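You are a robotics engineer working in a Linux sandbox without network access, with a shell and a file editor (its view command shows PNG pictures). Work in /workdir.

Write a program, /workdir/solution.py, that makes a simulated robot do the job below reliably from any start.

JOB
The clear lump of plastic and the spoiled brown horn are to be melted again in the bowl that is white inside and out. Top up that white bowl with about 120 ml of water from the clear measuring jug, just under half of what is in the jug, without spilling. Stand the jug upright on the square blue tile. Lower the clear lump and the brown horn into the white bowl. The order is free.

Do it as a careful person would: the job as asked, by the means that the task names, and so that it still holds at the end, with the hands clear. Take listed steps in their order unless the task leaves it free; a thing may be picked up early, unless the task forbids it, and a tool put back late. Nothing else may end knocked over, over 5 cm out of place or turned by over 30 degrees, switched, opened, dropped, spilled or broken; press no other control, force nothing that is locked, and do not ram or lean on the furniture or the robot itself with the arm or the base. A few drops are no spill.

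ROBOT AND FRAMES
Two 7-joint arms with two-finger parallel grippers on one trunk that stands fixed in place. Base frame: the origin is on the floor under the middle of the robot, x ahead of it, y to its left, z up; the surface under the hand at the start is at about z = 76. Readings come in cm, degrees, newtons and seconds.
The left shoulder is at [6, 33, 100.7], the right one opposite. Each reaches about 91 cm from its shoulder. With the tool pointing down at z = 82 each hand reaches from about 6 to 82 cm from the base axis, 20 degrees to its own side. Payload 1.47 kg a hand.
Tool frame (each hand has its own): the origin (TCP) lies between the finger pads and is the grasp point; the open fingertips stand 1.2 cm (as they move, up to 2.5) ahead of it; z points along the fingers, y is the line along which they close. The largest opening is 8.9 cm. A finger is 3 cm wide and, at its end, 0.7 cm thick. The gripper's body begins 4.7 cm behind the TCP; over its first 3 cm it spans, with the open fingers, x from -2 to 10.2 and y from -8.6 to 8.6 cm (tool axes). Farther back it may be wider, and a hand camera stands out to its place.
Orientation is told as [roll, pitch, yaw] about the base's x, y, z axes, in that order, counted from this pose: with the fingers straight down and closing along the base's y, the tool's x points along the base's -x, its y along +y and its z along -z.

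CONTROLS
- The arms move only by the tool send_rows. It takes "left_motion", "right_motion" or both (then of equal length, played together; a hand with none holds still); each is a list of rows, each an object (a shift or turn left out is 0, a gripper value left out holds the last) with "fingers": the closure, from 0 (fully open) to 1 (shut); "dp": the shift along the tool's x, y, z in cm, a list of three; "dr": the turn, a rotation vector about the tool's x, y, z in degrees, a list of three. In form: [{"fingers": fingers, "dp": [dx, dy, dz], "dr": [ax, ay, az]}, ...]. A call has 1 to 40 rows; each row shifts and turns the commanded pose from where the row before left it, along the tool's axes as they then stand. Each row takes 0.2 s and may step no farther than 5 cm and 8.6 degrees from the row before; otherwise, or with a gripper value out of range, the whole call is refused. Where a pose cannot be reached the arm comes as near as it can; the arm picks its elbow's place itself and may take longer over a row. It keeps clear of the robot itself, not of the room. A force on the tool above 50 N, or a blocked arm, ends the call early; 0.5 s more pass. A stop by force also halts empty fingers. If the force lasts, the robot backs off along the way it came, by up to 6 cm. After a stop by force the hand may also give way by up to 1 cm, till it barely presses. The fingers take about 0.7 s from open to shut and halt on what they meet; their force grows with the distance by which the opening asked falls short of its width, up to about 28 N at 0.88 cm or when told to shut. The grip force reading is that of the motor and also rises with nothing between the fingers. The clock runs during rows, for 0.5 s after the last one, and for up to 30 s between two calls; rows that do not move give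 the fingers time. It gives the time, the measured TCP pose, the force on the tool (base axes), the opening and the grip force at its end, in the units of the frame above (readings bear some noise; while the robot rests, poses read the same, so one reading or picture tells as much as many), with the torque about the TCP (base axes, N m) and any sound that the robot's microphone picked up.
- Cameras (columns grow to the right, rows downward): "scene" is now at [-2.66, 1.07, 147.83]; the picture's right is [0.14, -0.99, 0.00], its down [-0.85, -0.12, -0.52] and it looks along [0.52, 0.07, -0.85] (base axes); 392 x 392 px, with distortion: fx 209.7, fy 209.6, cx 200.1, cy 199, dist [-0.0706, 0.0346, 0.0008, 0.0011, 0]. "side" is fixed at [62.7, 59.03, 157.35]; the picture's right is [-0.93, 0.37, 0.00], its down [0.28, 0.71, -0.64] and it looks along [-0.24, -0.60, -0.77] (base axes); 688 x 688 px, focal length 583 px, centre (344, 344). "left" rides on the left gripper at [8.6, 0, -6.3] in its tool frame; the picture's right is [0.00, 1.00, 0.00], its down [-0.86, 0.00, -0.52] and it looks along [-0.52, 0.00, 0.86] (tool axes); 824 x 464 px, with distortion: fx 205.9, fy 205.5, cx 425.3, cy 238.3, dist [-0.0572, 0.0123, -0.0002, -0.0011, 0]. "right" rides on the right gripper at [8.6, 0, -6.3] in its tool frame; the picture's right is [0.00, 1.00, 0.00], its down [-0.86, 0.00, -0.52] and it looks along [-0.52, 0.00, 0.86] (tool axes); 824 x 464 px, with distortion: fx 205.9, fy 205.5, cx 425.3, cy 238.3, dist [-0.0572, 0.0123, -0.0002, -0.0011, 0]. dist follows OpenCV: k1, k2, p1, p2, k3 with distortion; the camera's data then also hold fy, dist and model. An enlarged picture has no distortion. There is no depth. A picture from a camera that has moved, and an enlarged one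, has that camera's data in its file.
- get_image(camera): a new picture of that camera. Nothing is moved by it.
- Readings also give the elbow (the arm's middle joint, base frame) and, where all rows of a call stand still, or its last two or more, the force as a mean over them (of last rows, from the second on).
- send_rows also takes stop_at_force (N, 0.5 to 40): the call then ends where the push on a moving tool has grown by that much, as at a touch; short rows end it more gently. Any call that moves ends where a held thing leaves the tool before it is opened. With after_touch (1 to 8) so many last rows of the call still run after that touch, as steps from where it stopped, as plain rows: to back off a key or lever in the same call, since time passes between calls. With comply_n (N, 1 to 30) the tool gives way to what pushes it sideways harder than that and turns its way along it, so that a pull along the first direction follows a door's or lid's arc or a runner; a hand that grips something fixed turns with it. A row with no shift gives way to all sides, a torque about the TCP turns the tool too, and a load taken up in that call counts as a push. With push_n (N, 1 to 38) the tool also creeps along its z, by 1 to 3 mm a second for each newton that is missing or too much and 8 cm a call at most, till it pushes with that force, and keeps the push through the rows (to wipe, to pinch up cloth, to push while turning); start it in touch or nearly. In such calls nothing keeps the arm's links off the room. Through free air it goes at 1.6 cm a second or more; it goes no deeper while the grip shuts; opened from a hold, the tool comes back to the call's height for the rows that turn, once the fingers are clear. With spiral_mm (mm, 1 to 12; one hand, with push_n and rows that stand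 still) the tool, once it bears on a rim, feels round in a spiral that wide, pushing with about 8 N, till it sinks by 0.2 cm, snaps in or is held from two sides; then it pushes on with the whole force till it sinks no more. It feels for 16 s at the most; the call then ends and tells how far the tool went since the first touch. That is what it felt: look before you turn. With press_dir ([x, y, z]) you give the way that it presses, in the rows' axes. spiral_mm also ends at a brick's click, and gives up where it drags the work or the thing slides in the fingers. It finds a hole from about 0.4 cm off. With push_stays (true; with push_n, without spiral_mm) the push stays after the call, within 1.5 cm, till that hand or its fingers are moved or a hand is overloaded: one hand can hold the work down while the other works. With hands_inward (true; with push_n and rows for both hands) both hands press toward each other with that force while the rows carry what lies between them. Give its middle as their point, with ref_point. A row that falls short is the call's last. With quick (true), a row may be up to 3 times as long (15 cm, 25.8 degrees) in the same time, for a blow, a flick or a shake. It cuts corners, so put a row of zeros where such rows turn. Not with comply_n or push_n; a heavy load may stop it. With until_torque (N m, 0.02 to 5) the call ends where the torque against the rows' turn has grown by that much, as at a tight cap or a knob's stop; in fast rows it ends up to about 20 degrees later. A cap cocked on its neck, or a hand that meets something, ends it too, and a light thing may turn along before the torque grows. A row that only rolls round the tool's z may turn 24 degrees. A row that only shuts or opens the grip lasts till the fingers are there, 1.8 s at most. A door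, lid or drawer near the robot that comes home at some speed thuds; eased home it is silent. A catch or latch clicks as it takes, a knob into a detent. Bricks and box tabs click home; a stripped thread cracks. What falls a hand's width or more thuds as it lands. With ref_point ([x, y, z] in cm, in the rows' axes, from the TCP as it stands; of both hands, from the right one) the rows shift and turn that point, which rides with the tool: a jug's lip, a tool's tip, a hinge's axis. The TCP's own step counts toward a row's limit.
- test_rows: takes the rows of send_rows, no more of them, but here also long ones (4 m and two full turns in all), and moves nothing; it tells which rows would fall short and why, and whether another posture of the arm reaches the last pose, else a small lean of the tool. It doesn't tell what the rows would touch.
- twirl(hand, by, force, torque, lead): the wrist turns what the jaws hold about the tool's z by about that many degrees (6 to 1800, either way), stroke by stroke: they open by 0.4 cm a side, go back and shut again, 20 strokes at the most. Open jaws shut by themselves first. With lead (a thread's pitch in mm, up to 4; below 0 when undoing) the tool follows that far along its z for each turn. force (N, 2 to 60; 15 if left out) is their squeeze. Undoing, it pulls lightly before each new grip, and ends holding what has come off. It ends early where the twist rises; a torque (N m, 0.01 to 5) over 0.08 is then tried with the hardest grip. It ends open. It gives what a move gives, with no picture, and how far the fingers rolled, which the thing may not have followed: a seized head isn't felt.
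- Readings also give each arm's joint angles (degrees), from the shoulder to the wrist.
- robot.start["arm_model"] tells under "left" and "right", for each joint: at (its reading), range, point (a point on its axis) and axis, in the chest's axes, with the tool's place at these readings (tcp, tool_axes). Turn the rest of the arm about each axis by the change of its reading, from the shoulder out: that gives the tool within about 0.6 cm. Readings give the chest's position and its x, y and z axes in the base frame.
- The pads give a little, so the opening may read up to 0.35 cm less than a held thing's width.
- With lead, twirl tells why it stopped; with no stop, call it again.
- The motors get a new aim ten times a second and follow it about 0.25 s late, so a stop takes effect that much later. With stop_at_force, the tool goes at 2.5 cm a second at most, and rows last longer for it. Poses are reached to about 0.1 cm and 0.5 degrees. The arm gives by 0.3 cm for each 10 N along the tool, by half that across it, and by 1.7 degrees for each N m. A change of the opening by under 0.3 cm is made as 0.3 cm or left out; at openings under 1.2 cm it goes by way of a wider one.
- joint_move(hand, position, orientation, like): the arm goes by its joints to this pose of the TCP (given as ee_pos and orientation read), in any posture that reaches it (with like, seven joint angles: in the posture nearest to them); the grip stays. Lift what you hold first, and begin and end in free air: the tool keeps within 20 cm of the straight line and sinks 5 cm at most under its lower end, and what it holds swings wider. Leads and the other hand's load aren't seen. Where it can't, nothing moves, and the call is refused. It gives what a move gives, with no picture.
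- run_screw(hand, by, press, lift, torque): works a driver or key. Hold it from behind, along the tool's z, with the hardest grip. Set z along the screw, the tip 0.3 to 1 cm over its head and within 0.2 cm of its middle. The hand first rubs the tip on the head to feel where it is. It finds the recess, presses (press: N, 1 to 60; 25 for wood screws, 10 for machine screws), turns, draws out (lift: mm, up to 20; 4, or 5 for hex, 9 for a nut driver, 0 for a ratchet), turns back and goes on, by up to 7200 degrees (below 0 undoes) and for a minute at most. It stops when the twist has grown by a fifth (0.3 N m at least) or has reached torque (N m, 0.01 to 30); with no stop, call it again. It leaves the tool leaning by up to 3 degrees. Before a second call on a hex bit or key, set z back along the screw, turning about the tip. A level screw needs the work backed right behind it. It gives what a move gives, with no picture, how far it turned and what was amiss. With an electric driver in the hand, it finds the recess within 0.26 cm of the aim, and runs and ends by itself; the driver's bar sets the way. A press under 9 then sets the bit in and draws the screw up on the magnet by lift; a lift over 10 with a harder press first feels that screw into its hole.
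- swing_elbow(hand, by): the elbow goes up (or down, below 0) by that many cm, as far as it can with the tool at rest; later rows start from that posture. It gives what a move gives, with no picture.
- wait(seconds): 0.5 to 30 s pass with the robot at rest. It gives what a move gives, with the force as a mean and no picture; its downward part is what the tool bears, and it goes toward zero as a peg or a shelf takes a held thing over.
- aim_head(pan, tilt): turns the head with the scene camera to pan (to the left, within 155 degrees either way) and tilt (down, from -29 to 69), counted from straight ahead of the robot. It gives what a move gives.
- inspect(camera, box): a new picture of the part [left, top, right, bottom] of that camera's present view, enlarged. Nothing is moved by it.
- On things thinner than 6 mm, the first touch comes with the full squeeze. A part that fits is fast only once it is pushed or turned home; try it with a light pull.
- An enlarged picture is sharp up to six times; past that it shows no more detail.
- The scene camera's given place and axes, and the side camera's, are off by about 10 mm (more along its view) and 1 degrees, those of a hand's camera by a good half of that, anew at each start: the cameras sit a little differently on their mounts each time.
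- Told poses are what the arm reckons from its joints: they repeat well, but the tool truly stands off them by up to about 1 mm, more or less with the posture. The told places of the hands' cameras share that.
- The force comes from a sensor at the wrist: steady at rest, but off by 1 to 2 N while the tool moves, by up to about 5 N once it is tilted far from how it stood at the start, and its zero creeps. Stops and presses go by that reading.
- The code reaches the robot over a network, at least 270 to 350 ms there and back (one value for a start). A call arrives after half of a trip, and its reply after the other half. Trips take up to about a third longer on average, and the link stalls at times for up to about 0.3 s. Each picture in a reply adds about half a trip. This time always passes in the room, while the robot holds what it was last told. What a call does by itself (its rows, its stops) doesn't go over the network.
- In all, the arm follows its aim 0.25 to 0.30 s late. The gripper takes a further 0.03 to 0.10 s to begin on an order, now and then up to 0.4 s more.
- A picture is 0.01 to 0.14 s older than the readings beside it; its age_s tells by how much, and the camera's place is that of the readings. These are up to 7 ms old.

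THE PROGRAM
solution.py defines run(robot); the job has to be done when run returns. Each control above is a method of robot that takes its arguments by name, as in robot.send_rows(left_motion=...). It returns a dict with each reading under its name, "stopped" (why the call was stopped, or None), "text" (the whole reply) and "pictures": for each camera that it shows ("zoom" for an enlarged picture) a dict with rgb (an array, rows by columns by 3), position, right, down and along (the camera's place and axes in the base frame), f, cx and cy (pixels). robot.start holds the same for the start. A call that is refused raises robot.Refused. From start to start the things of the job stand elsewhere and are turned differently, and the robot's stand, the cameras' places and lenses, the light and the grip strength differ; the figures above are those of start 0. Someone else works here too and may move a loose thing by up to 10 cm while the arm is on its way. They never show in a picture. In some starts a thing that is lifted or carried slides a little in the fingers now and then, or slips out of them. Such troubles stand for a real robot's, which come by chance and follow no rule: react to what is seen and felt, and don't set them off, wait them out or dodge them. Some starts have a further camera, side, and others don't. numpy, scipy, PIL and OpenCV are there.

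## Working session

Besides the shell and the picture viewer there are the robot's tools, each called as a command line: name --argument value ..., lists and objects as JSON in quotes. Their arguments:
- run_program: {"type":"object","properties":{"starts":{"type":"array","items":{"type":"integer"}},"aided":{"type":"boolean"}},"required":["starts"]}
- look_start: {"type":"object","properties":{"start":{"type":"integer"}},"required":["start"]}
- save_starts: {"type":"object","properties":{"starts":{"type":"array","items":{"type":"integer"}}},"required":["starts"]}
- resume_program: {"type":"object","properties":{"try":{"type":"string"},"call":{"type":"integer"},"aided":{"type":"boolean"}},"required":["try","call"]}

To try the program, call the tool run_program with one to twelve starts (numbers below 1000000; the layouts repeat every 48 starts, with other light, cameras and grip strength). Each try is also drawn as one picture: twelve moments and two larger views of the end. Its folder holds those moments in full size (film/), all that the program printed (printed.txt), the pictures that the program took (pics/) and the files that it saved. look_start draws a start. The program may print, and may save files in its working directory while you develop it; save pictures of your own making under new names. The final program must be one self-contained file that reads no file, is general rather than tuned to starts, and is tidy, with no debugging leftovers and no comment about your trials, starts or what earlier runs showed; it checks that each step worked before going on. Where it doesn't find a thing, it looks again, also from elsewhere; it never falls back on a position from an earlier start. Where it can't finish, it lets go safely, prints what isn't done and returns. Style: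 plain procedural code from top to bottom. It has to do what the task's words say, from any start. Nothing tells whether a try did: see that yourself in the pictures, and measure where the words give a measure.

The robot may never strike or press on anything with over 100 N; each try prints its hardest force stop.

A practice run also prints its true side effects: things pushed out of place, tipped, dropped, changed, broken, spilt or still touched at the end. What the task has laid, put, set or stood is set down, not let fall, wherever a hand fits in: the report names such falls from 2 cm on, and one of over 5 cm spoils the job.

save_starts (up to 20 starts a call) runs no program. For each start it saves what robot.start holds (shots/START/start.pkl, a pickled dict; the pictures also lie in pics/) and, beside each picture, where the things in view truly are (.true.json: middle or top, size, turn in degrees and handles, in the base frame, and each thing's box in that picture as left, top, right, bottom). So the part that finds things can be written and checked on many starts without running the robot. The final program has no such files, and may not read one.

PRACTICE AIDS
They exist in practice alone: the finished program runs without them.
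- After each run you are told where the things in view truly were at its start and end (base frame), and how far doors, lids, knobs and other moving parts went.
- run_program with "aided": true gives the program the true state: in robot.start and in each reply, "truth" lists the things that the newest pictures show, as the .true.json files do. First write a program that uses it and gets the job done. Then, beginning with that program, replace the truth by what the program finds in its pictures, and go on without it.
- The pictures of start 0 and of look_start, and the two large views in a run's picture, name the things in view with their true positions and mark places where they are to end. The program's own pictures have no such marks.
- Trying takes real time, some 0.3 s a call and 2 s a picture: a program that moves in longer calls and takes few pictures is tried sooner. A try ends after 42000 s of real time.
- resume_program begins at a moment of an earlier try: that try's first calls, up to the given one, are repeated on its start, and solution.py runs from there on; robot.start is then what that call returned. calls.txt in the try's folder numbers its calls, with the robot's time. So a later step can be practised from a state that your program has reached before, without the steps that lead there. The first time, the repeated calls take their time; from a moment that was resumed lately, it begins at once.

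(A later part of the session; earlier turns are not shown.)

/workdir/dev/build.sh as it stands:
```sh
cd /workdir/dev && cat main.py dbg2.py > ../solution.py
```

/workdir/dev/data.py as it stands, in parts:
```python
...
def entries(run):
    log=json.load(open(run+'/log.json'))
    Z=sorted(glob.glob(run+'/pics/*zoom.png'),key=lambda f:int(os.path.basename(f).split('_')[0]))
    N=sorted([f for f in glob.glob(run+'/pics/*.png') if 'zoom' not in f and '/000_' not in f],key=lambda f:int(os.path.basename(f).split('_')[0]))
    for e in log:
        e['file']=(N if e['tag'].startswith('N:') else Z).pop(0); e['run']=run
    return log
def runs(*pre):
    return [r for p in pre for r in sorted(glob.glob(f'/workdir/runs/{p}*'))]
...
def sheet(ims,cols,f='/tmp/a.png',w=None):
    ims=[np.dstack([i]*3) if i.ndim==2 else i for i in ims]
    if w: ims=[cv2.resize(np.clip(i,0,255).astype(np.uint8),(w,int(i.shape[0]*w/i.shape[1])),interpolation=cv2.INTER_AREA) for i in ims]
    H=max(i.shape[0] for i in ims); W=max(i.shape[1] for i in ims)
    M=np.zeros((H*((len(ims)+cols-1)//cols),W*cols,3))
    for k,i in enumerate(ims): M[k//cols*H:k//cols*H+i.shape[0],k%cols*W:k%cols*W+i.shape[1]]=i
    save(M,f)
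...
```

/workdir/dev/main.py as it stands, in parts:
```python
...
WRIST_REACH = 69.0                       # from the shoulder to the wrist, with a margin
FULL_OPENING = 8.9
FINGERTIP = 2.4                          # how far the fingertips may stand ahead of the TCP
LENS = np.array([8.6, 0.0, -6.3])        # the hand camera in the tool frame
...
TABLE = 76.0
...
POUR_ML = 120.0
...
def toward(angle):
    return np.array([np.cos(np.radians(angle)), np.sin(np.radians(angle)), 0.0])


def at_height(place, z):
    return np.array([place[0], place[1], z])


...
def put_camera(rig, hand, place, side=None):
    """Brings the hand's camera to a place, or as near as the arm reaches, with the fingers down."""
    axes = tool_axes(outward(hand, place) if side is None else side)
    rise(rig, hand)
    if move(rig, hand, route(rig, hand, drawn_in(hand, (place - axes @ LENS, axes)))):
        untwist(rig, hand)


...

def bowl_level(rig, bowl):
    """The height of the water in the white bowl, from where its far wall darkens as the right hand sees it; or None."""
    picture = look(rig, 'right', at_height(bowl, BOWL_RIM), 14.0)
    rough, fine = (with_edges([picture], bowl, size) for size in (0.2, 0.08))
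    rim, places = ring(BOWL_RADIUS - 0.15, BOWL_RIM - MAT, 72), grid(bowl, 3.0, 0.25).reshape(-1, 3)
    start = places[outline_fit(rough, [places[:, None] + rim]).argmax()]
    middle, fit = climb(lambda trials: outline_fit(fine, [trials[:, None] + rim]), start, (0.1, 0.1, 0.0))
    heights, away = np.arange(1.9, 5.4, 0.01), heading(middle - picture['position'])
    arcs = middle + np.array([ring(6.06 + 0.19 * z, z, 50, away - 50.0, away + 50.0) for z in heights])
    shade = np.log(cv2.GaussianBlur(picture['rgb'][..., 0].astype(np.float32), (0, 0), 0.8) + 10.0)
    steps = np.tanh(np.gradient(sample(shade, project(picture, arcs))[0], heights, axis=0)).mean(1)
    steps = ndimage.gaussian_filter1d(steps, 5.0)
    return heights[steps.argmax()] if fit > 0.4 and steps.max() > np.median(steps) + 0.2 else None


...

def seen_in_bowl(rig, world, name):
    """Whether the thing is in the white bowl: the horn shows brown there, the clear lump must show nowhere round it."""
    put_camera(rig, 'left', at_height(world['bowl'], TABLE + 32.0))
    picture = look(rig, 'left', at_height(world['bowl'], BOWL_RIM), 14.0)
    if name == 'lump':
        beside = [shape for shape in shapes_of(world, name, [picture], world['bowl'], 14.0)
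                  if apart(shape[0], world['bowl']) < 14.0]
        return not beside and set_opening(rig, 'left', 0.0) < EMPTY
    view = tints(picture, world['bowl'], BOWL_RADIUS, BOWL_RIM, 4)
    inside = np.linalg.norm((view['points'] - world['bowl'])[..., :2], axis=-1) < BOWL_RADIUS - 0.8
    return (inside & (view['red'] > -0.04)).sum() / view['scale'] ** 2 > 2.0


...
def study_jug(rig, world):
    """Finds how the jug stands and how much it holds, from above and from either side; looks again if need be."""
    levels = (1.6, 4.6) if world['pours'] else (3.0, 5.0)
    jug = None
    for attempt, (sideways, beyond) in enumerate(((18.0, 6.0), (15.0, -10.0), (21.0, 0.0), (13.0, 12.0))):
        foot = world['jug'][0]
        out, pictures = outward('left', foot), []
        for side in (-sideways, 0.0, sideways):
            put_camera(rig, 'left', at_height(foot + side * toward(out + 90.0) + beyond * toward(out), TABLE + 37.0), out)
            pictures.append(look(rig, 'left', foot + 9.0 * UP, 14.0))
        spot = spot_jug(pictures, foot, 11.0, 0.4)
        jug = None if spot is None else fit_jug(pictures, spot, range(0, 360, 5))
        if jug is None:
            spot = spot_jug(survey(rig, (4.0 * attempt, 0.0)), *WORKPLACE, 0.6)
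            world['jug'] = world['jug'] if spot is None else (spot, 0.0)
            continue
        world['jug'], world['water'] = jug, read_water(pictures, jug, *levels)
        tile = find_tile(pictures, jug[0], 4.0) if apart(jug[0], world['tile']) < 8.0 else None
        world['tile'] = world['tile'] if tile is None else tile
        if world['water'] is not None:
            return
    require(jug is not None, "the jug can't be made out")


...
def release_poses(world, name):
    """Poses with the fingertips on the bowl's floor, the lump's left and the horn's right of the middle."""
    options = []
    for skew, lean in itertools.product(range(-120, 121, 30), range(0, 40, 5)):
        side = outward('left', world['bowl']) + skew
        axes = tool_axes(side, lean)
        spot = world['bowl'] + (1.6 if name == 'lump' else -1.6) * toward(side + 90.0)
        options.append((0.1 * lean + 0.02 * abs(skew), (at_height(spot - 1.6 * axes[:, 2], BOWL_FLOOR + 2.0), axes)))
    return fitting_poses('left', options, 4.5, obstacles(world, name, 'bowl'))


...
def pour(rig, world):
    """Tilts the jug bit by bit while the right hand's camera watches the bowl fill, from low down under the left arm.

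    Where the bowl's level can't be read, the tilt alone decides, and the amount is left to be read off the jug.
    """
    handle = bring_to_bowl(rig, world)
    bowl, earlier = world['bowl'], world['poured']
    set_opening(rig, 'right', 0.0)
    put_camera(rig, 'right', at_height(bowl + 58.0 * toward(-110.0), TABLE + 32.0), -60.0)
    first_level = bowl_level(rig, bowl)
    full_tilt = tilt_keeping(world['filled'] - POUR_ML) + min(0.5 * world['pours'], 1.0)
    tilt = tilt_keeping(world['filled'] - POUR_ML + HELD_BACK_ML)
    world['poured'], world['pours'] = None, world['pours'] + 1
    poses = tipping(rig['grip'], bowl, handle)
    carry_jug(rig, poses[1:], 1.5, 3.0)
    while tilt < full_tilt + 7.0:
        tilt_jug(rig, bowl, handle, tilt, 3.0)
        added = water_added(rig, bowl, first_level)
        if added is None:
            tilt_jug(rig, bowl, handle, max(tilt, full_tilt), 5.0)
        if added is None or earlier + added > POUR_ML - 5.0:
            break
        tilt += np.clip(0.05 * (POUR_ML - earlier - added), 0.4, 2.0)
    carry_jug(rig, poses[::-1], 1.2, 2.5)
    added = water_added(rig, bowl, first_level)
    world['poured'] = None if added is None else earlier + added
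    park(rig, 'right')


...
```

View /tmp/a.png

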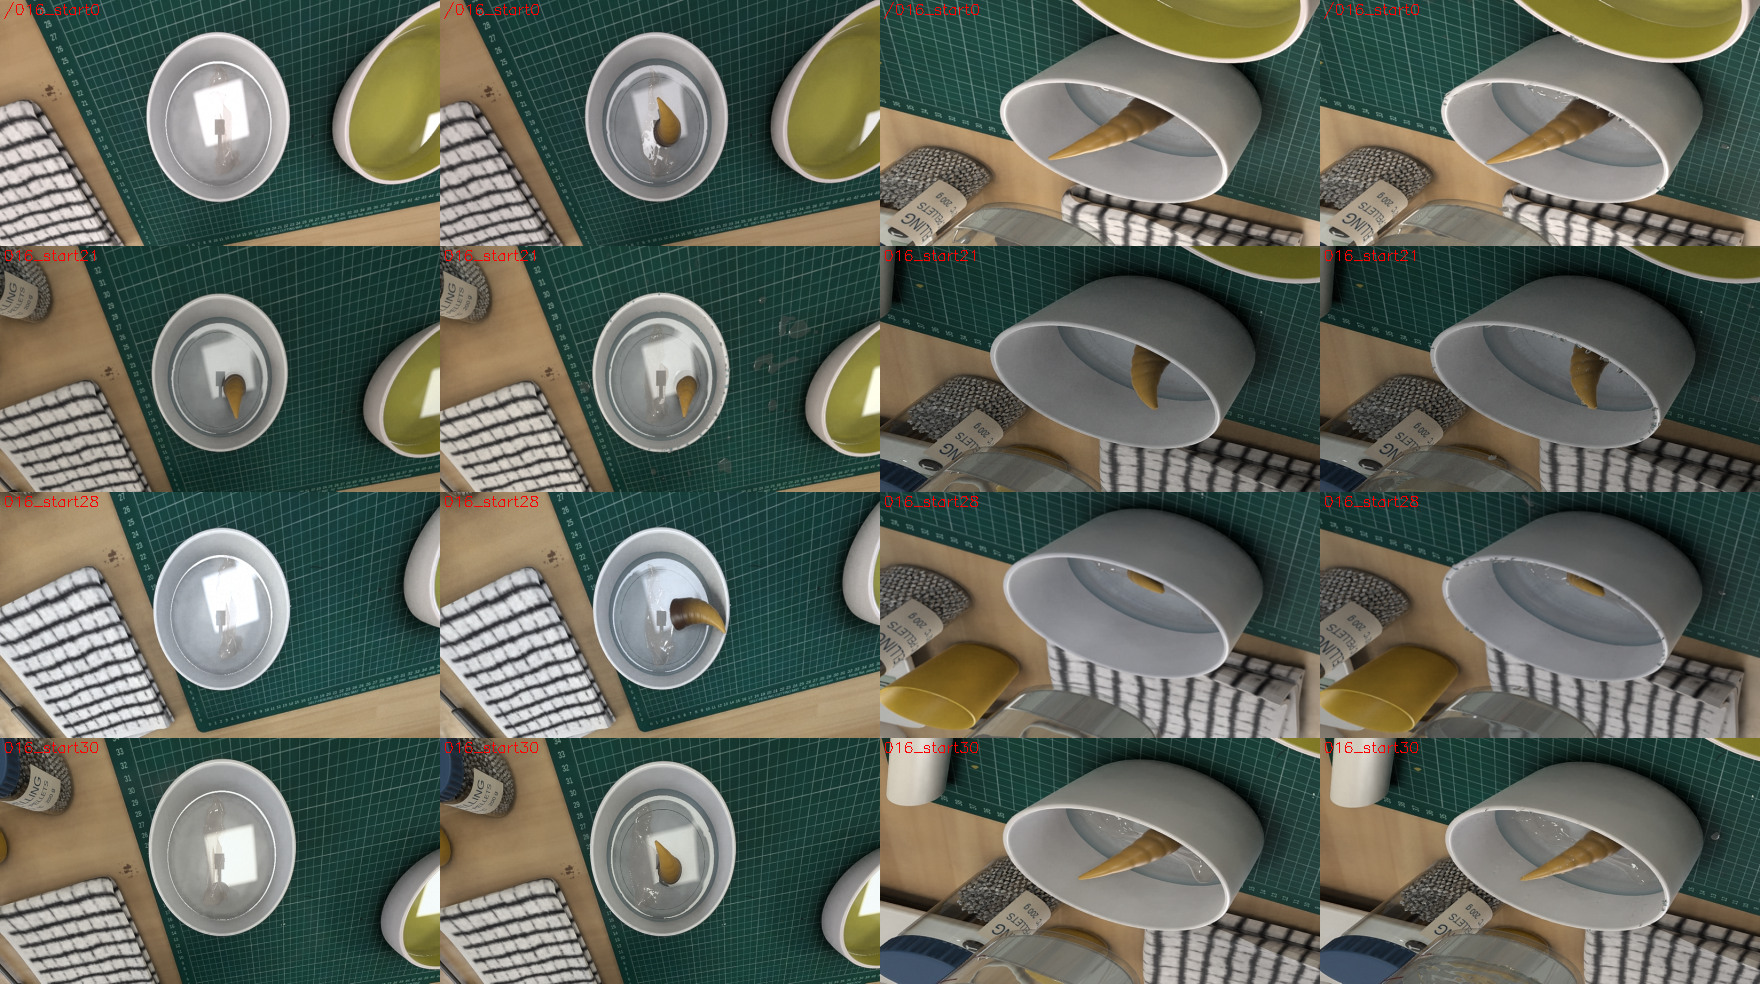

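View /workdir/runs/016_start0/film.png

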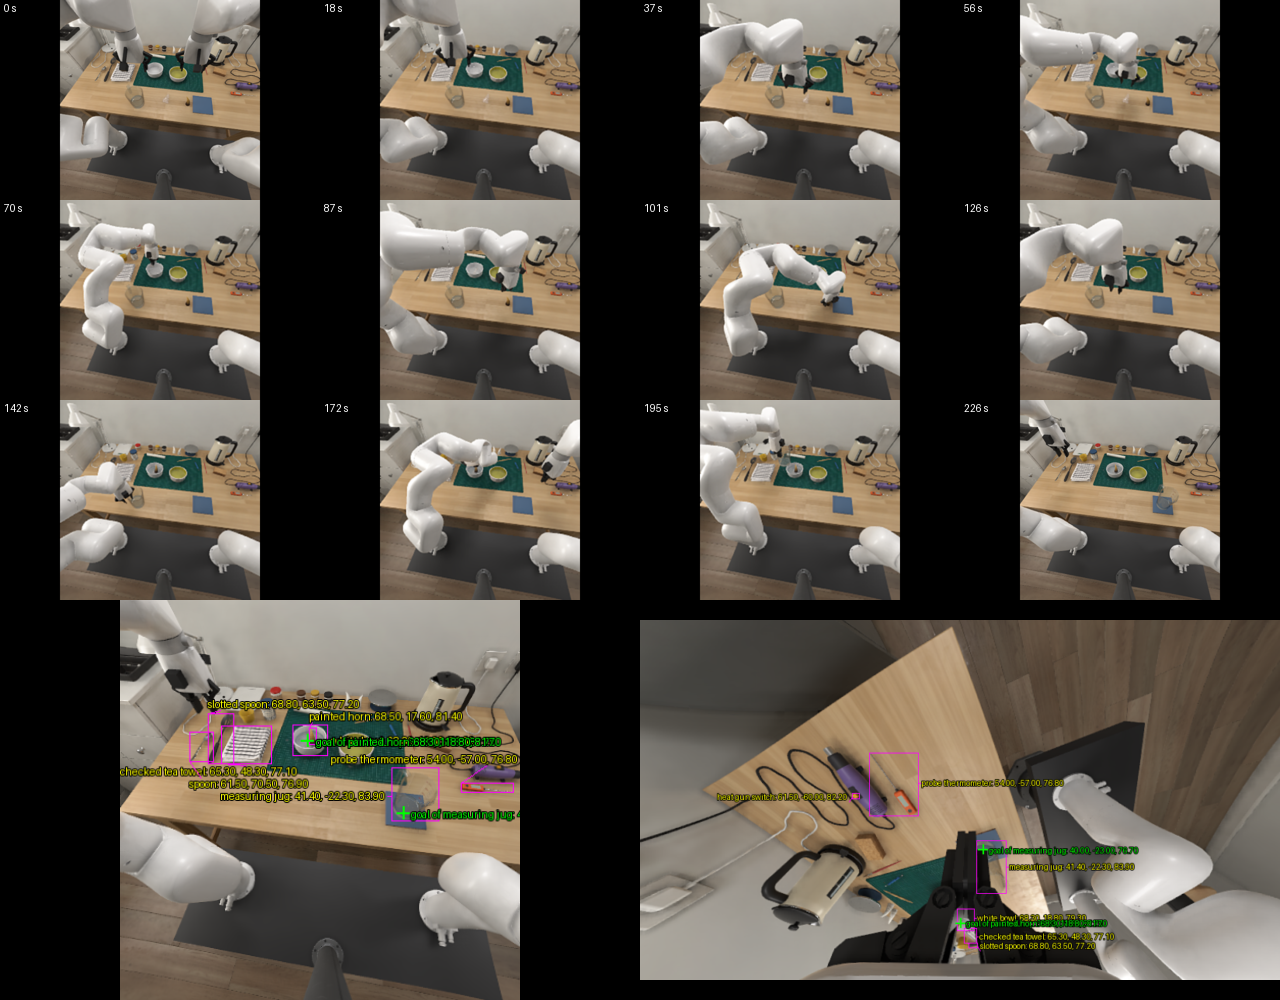

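```bash
cd /workdir/dev; python3 - <<'EOF'
s=open('main.py').read()
def rep(a,b,n=1):
    global s
    assert s.count(a)==n,(s.count(a),a)
    s=s.replace(a,b)
rep("(1.6 if name == 'lump' else -1.6) * toward(side + 90.0)","(1.6 if name == 'lump' else 0.02 * lean - 2.4) * toward(side + 90.0)")
rep("earlier + added > POUR_ML - 5.0","earlier + added > POUR_ML - 4.0")
rep("""            put_camera(rig, 'left', at_height(foot + side * toward(out + 90.0) + beyond * toward(out), TABLE + 37.0), out)
""","""            x, y, _ = foot + side * toward(out + 90.0) + beyond * toward(out)
            put_camera(rig, 'left', np.array([max(x, TRUNK_ROOM), y, TABLE + 37.0]), out)
""")
rep("FULL_OPENING = 8.9\n","TRUNK_ROOM = 24.0                        # how far ahead of the trunk a camera is kept\nFULL_OPENING = 8.9\n")
open('main.py','w').write(s)
EOF
sh build.sh
```

```text
(no output)
```

run_program --starts '[49,50,51,53,54,55,56,59]' --aided true

```text
start 49: the program ran to its end; ended at 221 s after 99 calls; force stops 0; side effects: none; picture: runs/017_start49/film.png
truly, at the start (base frame, cm): measuring jug middle [33.2, 43.7, 83.2], turned -8.0 degrees; white bowl middle [65.5, 18.8, 79.3], turned 32.0 degrees; ceramic tile top [40.0, -28.0, 76.7], turned -95.0 degrees; plastic lump middle [41.5, 0.0, 76.5]; painted horn middle [36.2, -13.8, 79.2], turned 79.0 degrees; ceramic tile middle [40.0, -28.0, 76.3], turned -90.0 degrees; green bowl middle [65.7, -7.0, 79.3], turned -90.0 degrees
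truly, at the end (base frame, cm): measuring jug middle [40.9, -27.2, 83.9], turned 32.0 degrees; white bowl middle [65.5, 18.8, 79.3], turned 32.0 degrees; ceramic tile top [40.0, -28.0, 76.7], turned -95.0 degrees; plastic lump middle [66.3, 21.8, 78.1]; painted horn middle [64.9, 16.6, 80.0], turned 42.0 degrees; checked tea towel middle [65.3, 43.3, 77.1], its own corners [[53.9, 51.7, 76.3], [53.7, 50.7, 76.9], [53.1, 50.1, 77.5], [55.0, 52.0, 77.8]], 26% lying open; slotted spoon middle [68.8, 58.5, 77.2], turned 5.0 degrees; spoon middle [61.5, 65.5, 76.9], turned -9.0 degrees; probe thermometer middle [54.0, -62.0, 76.8], turned -90.0 degrees; heat gun switch middle [61.5, -65.0, 82.2], slid to 0.0 (shut 0.0, open 1.0)
truly, parts that move: thermometer button slides from 0 (shut) to 2 (open) mm: -0 at the start, -0 to -0 on the way, -0 at the end; heat gun switch slides from 0 (shut) to 10 (open) mm: 0 at the start, 0 to 0 on the way, 0 at the end
jug: err 0.1 -0.50 water 254.37 gone None off tile 72.41 pics 3
pinch lump l True at [41.5,-0.1] err 0.1 z 78.76 lean 0 w 0.73
  touch set_down 0.85 w 0.35
pinch horn l True at [36.7,-13.8] err 0.5 z 79.11 lean 0 w 3.23
  touch set_down 0.83 w 3.23
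jug: err 0.1 -0.20 water 251.16 gone 3.21 off tile 72.41 pics 3
  pour 0.5:2.53 68.3:3.22 68.8:3.36 0.0:3.35 ml 115.62
  touch stand_jug 1.82 w 0.55
jug: err 0.2 0.20 water 139.32 gone 111.84 off tile 0.27 pics 3
Done, with about 116 ml poured.
calls 99 pics 29

start 50: the program ran to its end; ended at 219 s after 101 calls; force stops 0; side effects: none; picture: runs/017_start50/film.png
truly, at the start (base frame, cm): measuring jug middle [32.6, 11.8, 83.2], turned -87.0 degrees; white bowl middle [70.2, 16.1, 79.3], turned -173.0 degrees; ceramic tile top [40.0, -28.0, 76.7], turned -95.0 degrees; plastic lump middle [41.5, 0.0, 76.5]; painted horn middle [35.9, -7.6, 79.2], turned 154.0 degrees; ceramic tile middle [40.0, -28.0, 76.3], turned -90.0 degrees
truly, at the end (base frame, cm): measuring jug middle [41.4, -27.3, 83.9], turned 30.0 degrees; white bowl middle [70.2, 16.1, 79.3], turned -173.0 degrees; ceramic tile top [40.0, -28.0, 76.7], turned -95.0 degrees; plastic lump middle [70.5, 16.9, 78.6]; painted horn middle [69.1, 13.1, 80.0], turned -133.0 degrees; checked tea towel middle [65.3, 43.3, 77.1], its own corners [[53.9, 51.7, 76.3], [53.7, 50.7, 76.9], [53.1, 50.1, 77.5], [55.0, 52.0, 77.8]], 26% lying open; slotted spoon middle [68.8, 58.5, 77.2], turned 5.0 degrees; spoon middle [61.5, 65.5, 76.9], turned -9.0 degrees; probe thermometer middle [54.0, -62.0, 76.8], turned -90.0 degrees; heat gun switch middle [61.5, -65.0, 82.2], slid to 0.0 (shut 0.0, open 1.0)
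truly, parts that move: thermometer button slides from 0 (shut) to 2 (open) mm: -0 at the start, -0 to -0 on the way, -0 at the end; heat gun switch slides from 0 (shut) to 10 (open) mm: 0 at the start, 0 to 0 on the way, 0 at the end; dial turns from 0 (shut) to 355 (open) degrees: 0 at the start, 0 to 0 on the way, 0 at the end; kitchen scale tare button slides from 0 (shut) to 2 (open) mm: -0 at the start, -0 to -0 on the way, -0 at the end
jug: err 0.2 -0.40 water 247.96 gone None off tile 41.96 pics 3
Leaving the lump for now: the hand has no room round the lump.
pinch horn l True at [35.9,-7.4] err 0.2 z 79.16 lean 0 w 3.23
  touch set_down 0.91 w 3.23
jug: err 0.2 0.10 water 259.18 gone -11.22 off tile 41.88 pics 3
  pour 0.4:2.4 67.3:3.02 69.1:3.2 69.5:3.24 0.6:3.24 ml 118.44
  touch stand_jug 1.10 w 0.61
jug: err 0.2 0.90 water 128.50 gone 130.68 off tile 0.22 pics 3
pinch lump l True at [41.6,-0.1] err 0.1 z 78.56 lean 0 w 0.71
  touch set_down 0.54 w 0.40
Done, with about 118 ml poured.
calls 101 pics 31

start 51: the program ran to its end; ended at 235 s after 104 calls; force stops 0; side effects: none; picture: runs/017_start51/film.png
truly, at the start (base frame, cm): measuring jug middle [40.2, 32.3, 83.2], turned -59.0 degrees; white bowl middle [70.2, 14.9, 79.3], turned 177.0 degrees; ceramic tile top [40.0, -28.0, 76.7], turned -95.0 degrees; plastic lump middle [41.5, 0.0, 76.5]; painted horn middle [26.9, -8.6, 79.2], turned -43.0 degrees; ceramic tile middle [40.0, -28.0, 76.3], turned -90.0 degrees
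truly, at the end (base frame, cm): measuring jug middle [41.1, -27.2, 83.9], turned 34.0 degrees; white bowl middle [70.2, 14.9, 79.3], turned 177.0 degrees; ceramic tile top [40.0, -28.0, 76.7], turned -95.0 degrees; plastic lump middle [68.2, 15.3, 78.0]; painted horn middle [69.6, 12.6, 80.0], turned 37.0 degrees; checked tea towel middle [65.3, 43.3, 77.1], its own corners [[53.9, 51.7, 76.3], [53.7, 50.7, 76.9], [53.1, 50.1, 77.5], [55.0, 52.0, 77.8]], 26% lying open; slotted spoon middle [68.8, 58.5, 77.2], turned 5.0 degrees; spoon middle [61.5, 65.5, 76.9], turned -9.0 degrees; probe thermometer middle [54.0, -62.0, 76.8], turned -90.0 degrees; heat gun switch middle [61.5, -65.0, 82.2], slid to 0.0 (shut 0.0, open 1.0)
truly, parts that move: thermometer button slides from 0 (shut) to 2 (open) mm: -0 at the start, -0 to -0 on the way, -0 at the end; heat gun switch slides from 0 (shut) to 10 (open) mm: 0 at the start, 0 to 0 on the way, 0 at the end; kitchen scale tare button slides from 0 (shut) to 2 (open) mm: -0 at the start, -0 to -0 on the way, -0 at the end
jug: err 0.2 -1.10 water 249.56 gone None off tile 61.48 pics 3
pinch lump l True at [41.4,-0.0] err 0.1 z 78.62 lean 0 w 0.87
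  touch set_down 0.57 w 0.47
pinch horn l True at [26.8,-8.9] err 0.4 z 79.14 lean 0 w 3.19
  touch set_down 0.87 w 3.19
jug: err 0.2 -1.10 water 251.16 gone -1.60 off tile 61.45 pics 3
  pour 0.2:2.53 68.1:3.2 69.3:3.31 69.6:3.35 70.3:3.44 0.1:3.44 ml 128.31
  touch stand_jug 1.42 w 0.56
jug: err 0.1 0.80 water 126.95 gone 124.21 off tile 0.10 pics 3
Done, with about 128 ml poured.
calls 104 pics 31

start 53: the program ran to its end; ended at 296 s after 127 calls; force stops 0; side effects: none; picture: runs/017_start53/film.png
truly, at the start (base frame, cm): measuring jug middle [43.9, 24.8, 83.2], turned -98.0 degrees; white bowl middle [76.5, 16.5, 79.3], turned 172.0 degrees; ceramic tile top [40.0, -28.0, 76.7], turned -95.0 degrees; plastic lump middle [41.5, 0.0, 76.5]; painted horn middle [36.7, -10.6, 79.2], turned -22.0 degrees; ceramic tile middle [40.0, -28.0, 76.3], turned -90.0 degrees; green bowl middle [65.7, -7.0, 79.3], turned -90.0 degrees; cutting mat middle [74.0, 0.5, 76.1], turned -90.0 degrees
truly, at the end (base frame, cm): measuring jug middle [40.8, -27.0, 83.9], turned 34.0 degrees; white bowl middle [76.5, 16.4, 79.3], turned 172.0 degrees; ceramic tile top [40.0, -28.0, 76.7], turned -95.0 degrees; plastic lump middle [78.2, 16.9, 78.5]; painted horn middle [77.4, 12.3, 78.6], turned -123.0 degrees; checked tea towel middle [65.3, 43.3, 77.1], its own corners [[53.9, 51.7, 76.3], [53.7, 50.7, 76.9], [53.1, 50.1, 77.5], [55.0, 52.0, 77.8]], 26% lying open; slotted spoon middle [68.8, 58.5, 77.2], turned 5.0 degrees; spoon middle [61.5, 65.5, 76.9], turned -9.0 degrees; probe thermometer middle [54.0, -62.0, 76.8], turned -90.0 degrees; heat gun switch middle [61.5, -65.0, 82.2], slid to 0.0 (shut 0.0, open 1.0)
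truly, parts that move: thermometer button slides from 0 (shut) to 2 (open) mm: -0 at the start, -0 to -0 on the way, -0 at the end; heat gun switch slides from 0 (shut) to 10 (open) mm: 0 at the start, 0 to 0 on the way, 0 at the end; dial turns from 0 (shut) to 355 (open) degrees: 0 at the start, 0 to 0 on the way, 0 at the end; kitchen scale tare button slides from 0 (shut) to 2 (open) mm: -0 at the start, -0 to -0 on the way, -0 at the end
jug: err 0.2 -1.00 water 254.37 gone None off tile 54.39 pics 3
pinch lump l True at [41.6,-0.1] err 0.1 z 78.70 lean 0 w 0.67
  touch set_down 0.97 w 0.36
pinch horn l True at [36.7,-11.0] err 0.4 z 78.93 lean 0 w 3.28
SHORT 46 carry left stopped in row 8 (left hand): the held thing left the tool; the commanded pose i [42.2,0.7,82.0] [75.9,14.6,88.6] [45,14,-3,127,-2,36,-17]
pinch horn l True at [45.7,-6.4] err 1.4 z 78.66 lean 0 w 3.75
  touch set_down 0.65 w 3.56
jug: err 0.2 -1.00 water 254.37 gone 0.00 off tile 54.41 pics 3
  pour 0.2:2.54 68.0:3.24 68.4:3.31 69.9:3.44 0.1:3.44 ml 126.90
  touch stand_jug 1.60 w 0.56
jug: err 0.2 0.50 water 139.32 gone 115.05 off tile 0.30 pics 3
Done, with about 127 ml poured.
calls 127 pics 38

start 54: the program ran to its end; ended at 225 s after 97 calls; force stops 0; side effects: none; picture: runs/017_start54/film.png
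truly, at the start (base frame, cm): measuring jug middle [36.5, 29.7, 83.2], turned -129.0 degrees; white bowl middle [75.5, 18.7, 79.3], turned -88.0 degrees; ceramic tile top [45.0, -28.0, 76.7], turned -95.0 degrees; plastic lump middle [46.5, 0.0, 76.5]; painted horn middle [32.5, -18.8, 79.2], turned -35.0 degrees; ceramic tile middle [45.0, -28.0, 76.3], turned -90.0 degrees
truly, at the end (base frame, cm): measuring jug middle [46.1, -27.2, 83.9], turned 33.0 degrees; white bowl middle [75.5, 18.7, 79.3], turned -88.0 degrees; ceramic tile top [45.0, -28.0, 76.7], turned -95.0 degrees; plastic lump middle [76.1, 22.1, 78.1]; painted horn middle [75.3, 16.9, 80.0], turned 39.0 degrees; checked tea towel middle [70.3, 43.3, 77.1], its own corners [[58.9, 51.7, 76.3], [58.7, 50.7, 76.9], [58.1, 50.1, 77.5], [60.0, 52.0, 77.8]], 26% lying open; slotted spoon middle [73.8, 58.5, 77.2], turned 5.0 degrees; spoon middle [66.5, 65.5, 76.9], turned -9.0 degrees
truly, parts that move: thermometer button slides from 0 (shut) to 2 (open) mm: -0 at the start, -0 to -0 on the way, -0 at the end; dial turns from 0 (shut) to 355 (open) degrees: 0 at the start, 0 to 0 on the way, 0 at the end; kitchen scale tare button slides from 0 (shut) to 2 (open) mm: -0 at the start, -0 to -0 on the way, -0 at the end
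jug: err 0.2 -0.20 water 254.37 gone None off tile 59.27 pics 3
pinch lump l True at [46.5,-0.1] err 0.1 z 78.72 lean 0 w 0.77
  touch set_down 0.86 w 0.40
pinch horn l True at [32.4,-19.2] err 0.4 z 79.09 lean 0 w 3.20
  touch set_down 1.17 w 3.20
jug: err 0.2 -0.20 water 254.37 gone 0.00 off tile 59.27 pics 3
  pour 0.3:2.51 67.5:3.09 69.8:3.35 0.1:3.35 ml 118.44
  touch stand_jug 2.16 w 0.61
jug: err 0.1 -0.20 water 136.22 gone 118.14 off tile 0.20 pics 3
Done, with about 118 ml poured.
calls 97 pics 29

start 55: the program ran to its end; ended at 230 s after 100 calls; force stops 0; side effects: none; picture: runs/017_start55/film.png
truly, at the start (base frame, cm): measuring jug middle [30.5, 27.0, 83.2], turned 71.0 degrees; white bowl middle [62.4, 9.5, 79.3], turned -114.0 degrees; ceramic tile top [35.0, -33.0, 76.7], turned -95.0 degrees; plastic lump middle [36.5, -5.0, 76.5]; painted horn middle [29.6, -20.0, 79.2], turned -68.0 degrees; ceramic tile middle [35.0, -33.0, 76.3], turned -90.0 degrees; green bowl middle [60.7, -12.0, 79.3], turned -90.0 degrees; checked tea towel middle [60.3, 38.3, 77.1], its own corners [[48.9, 46.7, 76.3], [48.7, 45.7, 76.9], [48.1, 45.1, 77.5], [50.0, 47.0, 77.8]], 26% lying open; cutting mat middle [69.0, -4.5, 76.1], turned -90.0 degrees
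truly, at the end (base frame, cm): measuring jug middle [36.2, -32.2, 83.9], turned 23.0 degrees; white bowl middle [62.4, 9.5, 79.3], turned -114.0 degrees; ceramic tile top [35.0, -33.0, 76.7], turned -95.0 degrees; plastic lump middle [62.8, 11.1, 78.4]; painted horn middle [61.4, 7.2, 80.0], turned 26.0 degrees; checked tea towel middle [60.3, 38.3, 77.1], its own corners [[48.9, 46.7, 76.3], [48.7, 45.7, 76.9], [48.1, 45.1, 77.5], [50.0, 47.0, 77.8]], 26% lying open; slotted spoon middle [63.8, 53.5, 77.2], turned 5.0 degrees; spoon middle [56.5, 60.5, 76.9], turned -9.0 degrees; thermometer button middle [49.0, -58.4, 77.6], slid to -0.0 (shut 0.0, open 0.2); probe thermometer middle [49.0, -67.0, 76.8], turned -90.0 degrees; heat gun switch middle [56.5, -70.0, 82.2], slid to 0.0 (shut 0.0, open 1.0); ceramic tile middle [35.0, -33.0, 76.3], turned -90.0 degrees; heat gun middle [56.5, -71.2, 78.9], turned 90.0 degrees; pellet jar lid middle [82.0, 33.5, 84.2], turned -90.0 degrees; weighing cup middle [78.5, 44.0, 78.5], turned -90.0 degrees
truly, parts that move: thermometer button slides from 0 (shut) to 2 (open) mm: -0 at the start, -0 to -0 on the way, -0 at the end; heat gun switch slides from 0 (shut) to 10 (open) mm: 0 at the start, 0 to 0 on the way, 0 at the end
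jug: err 0.1 0.90 water 251.16 gone None off tile 58.56 pics 3
pinch lump l True at [36.4,-5.1] err 0.1 z 78.74 lean 0 w 0.75
  touch set_down 0.69 w 0.51
pinch horn l True at [29.2,-20.4] err 0.5 z 79.11 lean 0 w 3.24
  touch set_down 0.84 w 3.24
jug: err 0.1 0.90 water 251.16 gone 0.00 off tile 58.59 pics 3
  pour 0.2:2.61 67.7:3.29 69.1:3.46 0.2:3.45 ml 118.44
  touch stand_jug 1.02 w 0.60
SHORT 93 put_camera left  [18.6,-26.2,106.5] [18.1,-26.1,106.7] [-74,-35,133,62,26,93,2]
jug: err 0.2 0.20 water 145.52 gone 105.64 off tile 0.07 pics 3
Done, with about 118 ml poured.
calls 100 pics 29

start 56: the program ran to its end; ended at 237 s after 107 calls; force stops 0; side effects: none; picture: runs/017_start56/film.png
truly, at the start (base frame, cm): measuring jug middle [28.0, 28.4, 83.2], turned 11.0 degrees; white bowl middle [54.0, 25.8, 79.3], turned 38.0 degrees; ceramic tile top [35.0, -23.0, 76.7], turned -95.0 degrees; plastic lump middle [36.5, 5.0, 76.5]; painted horn middle [27.4, 5.8, 79.2], turned 81.0 degrees; ceramic tile middle [35.0, -23.0, 76.3], turned -90.0 degrees; green bowl middle [60.7, -2.0, 79.3], turned -90.0 degrees
truly, at the end (base frame, cm): measuring jug middle [35.4, -21.6, 83.9], turned 67.0 degrees; white bowl middle [54.0, 25.8, 79.3], turned 38.0 degrees; ceramic tile top [35.0, -23.0, 76.7], turned -95.0 degrees; plastic lump middle [53.4, 25.1, 77.9]; painted horn middle [54.0, 20.5, 80.6], turned 32.0 degrees; checked tea towel middle [60.3, 48.3, 77.1], its own corners [[48.9, 56.7, 76.3], [48.7, 55.7, 76.9], [48.1, 55.1, 77.5], [50.0, 57.0, 77.8]], 26% lying open; heat gun switch middle [56.5, -60.0, 82.2], slid to 0.0 (shut 0.0, open 1.0); probe thermometer middle [49.0, -57.0, 76.8], turned -90.0 degrees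; slotted spoon middle [63.8, 63.5, 77.2], turned 5.0 degrees; heat gun middle [56.5, -61.2, 78.9], turned 90.0 degrees; pellet jar lid middle [82.0, 43.5, 84.2], turned -90.0 degrees; spoon middle [56.5, 70.5, 76.9], turned -9.0 degrees
truly, parts that move: thermometer button slides from 0 (shut) to 2 (open) mm: -0 at the start, -0 to -0 on the way, -0 at the end; heat gun switch slides from 0 (shut) to 10 (open) mm: 0 at the start, 0 to 0 on the way, 0 at the end
jug: err 0.3 0.50 water 247.96 gone None off tile 51.61 pics 3
pinch lump l True at [36.5,4.9] err 0.1 z 78.67 lean 0 w 0.67
  touch set_down 0.71 w 0.40
pinch horn l True at [27.9,5.8] err 0.5 z 79.17 lean 0 w 3.19
  touch set_down 1.90 w 3.19
jug: err 0.2 0.20 water 249.56 gone -1.60 off tile 51.61 pics 3
  pour 0.4:2.67 67.9:3.3 69.5:3.54 0.3:3.56 ml 125.49
  touch stand_jug 0.83 w 0.61
jug: err 0.1 -1.20 water 139.32 gone 110.24 off tile 0.32 pics 6
Done, with about 125 ml poured.
calls 107 pics 32

start 59: the program ran to its end; ended at 223 s after 98 calls; force stops 0; side effects: none; picture: runs/017_start59/film.png
truly, at the start (base frame, cm): measuring jug middle [32.4, 24.4, 83.2], turned -61.0 degrees; white bowl middle [69.0, 16.3, 79.3], turned 147.0 degrees; ceramic tile top [40.0, -28.0, 76.7], turned -95.0 degrees; plastic lump middle [41.5, 0.0, 76.5]; painted horn middle [46.6, -8.1, 79.2], turned -141.0 degrees; ceramic tile middle [40.0, -28.0, 76.3], turned -90.0 degrees; green bowl middle [65.7, -7.0, 79.3], turned -90.0 degrees
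truly, at the end (base frame, cm): measuring jug middle [40.9, -26.9, 83.9], turned 40.0 degrees; white bowl middle [69.0, 16.3, 79.3], turned 147.0 degrees; ceramic tile top [40.0, -28.0, 76.7], turned -95.0 degrees; plastic lump middle [69.7, 18.0, 78.5]; painted horn middle [69.0, 13.5, 80.0], turned -144.0 degrees; checked tea towel middle [65.3, 43.3, 77.1], its own corners [[53.9, 51.7, 76.3], [53.7, 50.7, 76.9], [53.1, 50.1, 77.5], [55.0, 52.0, 77.8]], 26% lying open; slotted spoon middle [68.8, 58.5, 77.2], turned 5.0 degrees; spoon middle [61.5, 65.5, 76.9], turned -9.0 degrees; probe thermometer middle [54.0, -62.0, 76.8], turned -90.0 degrees; heat gun switch middle [61.5, -65.0, 82.2], slid to 0.0 (shut 0.0, open 1.0)
truly, parts that move: thermometer button slides from 0 (shut) to 2 (open) mm: -0 at the start, -0 to -0 on the way, -0 at the end; kitchen scale tare button slides from 0 (shut) to 2 (open) mm: -0 at the start, -0 to -0 on the way, -0 at the end; heat gun switch slides from 0 (shut) to 10 (open) mm: 0 at the start, 0 to 0 on the way, 0 at the end
jug: err 0.2 0.80 water 257.57 gone None off tile 54.20 pics 3
pinch lump l True at [41.5,-0.2] err 0.2 z 78.65 lean 0 w 0.72
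  touch set_down 0.59 w 0.44
pinch horn l True at [46.3,-8.0] err 0.3 z 79.18 lean 0 w 3.15
  touch set_down 1.28 w 3.08
jug: err 0.3 -0.50 water 251.16 gone 6.41 off tile 54.12 pics 3
  pour 0.4:2.5 67.8:3.15 69.1:3.34 0.4:3.32 ml 115.62
  touch stand_jug 2.11 w 0.47
jug: err 0.2 0.80 water 148.62 gone 102.54 off tile 0.10 pics 3
Done, with about 116 ml poured.
calls 98 pics 29
```

```bash
cd /workdir/dev
cat > ends.py <<'EOF'
from data import *
ims=[]
for r in runs(*sys.argv[1:]):
    E=entries(r); P=[e for e in E if e['tag']=='bowl_level']; S=[e for e in E if e['tag']=='seen_in_bowl']
    for e in (S[-1],P[-1]):
        im=np.array(Image.open(e['file']).convert('RGB')); s=400/max(im.shape[:2]); im=cv2.resize(im,None,fx=s,fy=s,interpolation=cv2.INTER_AREA); cv2.putText(im,r[-11:],(3,14),0,.5,(255,0,0),1); ims.append(im)
sheet(ims,4)
EOF
python3 ends.py 017; grep -n "joint_move\|SHORT" ../runs/017_start55/full.txt; tail -22 ../runs/017_start55/full.txt | cut -c1-120
```

```text
3:joint_move 3 [38.0,-28.0,113.7] [38.0,-27.9,113.8] [27.5,-29.0,-12.9,115.1,-6.0,93.0,-144.2] None
9:joint_move 9 [36.5,18.4,113.6] [36.5,18.4,113.5] [35.3,-25.7,-6.8,113.8,-3.3,91.7,-140.5] None
19:joint_move 19 [32.8,43.4,106.7] [32.8,43.4,106.6] [-20.5,-37.5,-0.6,133.4,-0.2,84.2,-38.8] None
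24:joint_move 22 [31.1,1.5,101.6] [31.1,1.5,101.6] [49.6,-14.3,1.6,123.7,0.6,70.6,-0.2] None
59:joint_move 60 [32.9,43.4,106.6] [33.0,43.5,106.6] [-20.6,-37.0,-0.5,133.0,-0.2,84.3,-38.5] None
94:SHORT 93 put_camera left  [18.6,-26.2,106.5] [18.1,-26.1,106.7] [-74,-35,133,62,26,93,2]
97:joint_move 96 [30.4,-22.4,106.7] [30.3,-22.4,106.7] [64.9,28.6,2.2,61.8,-1.1,89.6,0.7] None
  look 25 bowl_level call 84
  level 0.2:3.45 t 193.50
  move 85 park r True [30.0,-58.0,112.0] [-32,-25,-10,115,-4,89,56] w 0.00
  pour 0.2:2.61 67.7:3.29 69.1:3.46 0.2:3.45 ml 118.44
  move 87 carry_jug l True [32.8,-27.7,98.2] [-84,-50,122,60,42,85,72] w 0.60
  look 26 stand_on_tile call 88
tile check 0.30 0.2
  move 89 shift_height l True [32.7,-27.6,92.2] [-81,-51,124,69,42,76,70] w 0.60
  move 90 shift_height l False [32.7,-27.7,89.3] [-80,-53,124,73,44,72,69] w 0.60
  touch stand_jug 1.02 w 0.60
  move 92 shift_height l True [32.8,-27.6,97.3] [-83,-50,122,62,42,83,72] w 4.20
  move 93 put_camera l False [18.6,-26.2,106.5] [-74,-35,133,62,26,93,2] w 4.20
SHORT 93 put_camera left  [18.6,-26.2,106.5] [18.1,-26.1,106.7] [-74,-35,133,62,26,93,2]
  look 27 study_jug call 94
  move 95 put_camera l True [30.4,-22.4,106.7] [-85,-36,130,61,27,94,-13] w 4.20
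joint_move 96 [30.4,-22.4,106.7] [30.3,-22.4,106.7] [64.9,28.6,2.2,61.8,-1.1,89.6,0.7] None
  look 28 study_jug call 97
  move 98 put_camera l True [43.4,-14.4,106.7] [52,28,0,63,0,89,-15] w 4.20
  look 29 study_jug call 99
jug: err 0.2 0.20 water 145.52 gone 105.64 off tile 0.07 pics 3
  move 100 park l True [47.9,45.0,110.1] [21,-10,-33,104,-5,85,-10] w 4.20
calls 100 pics 29
```

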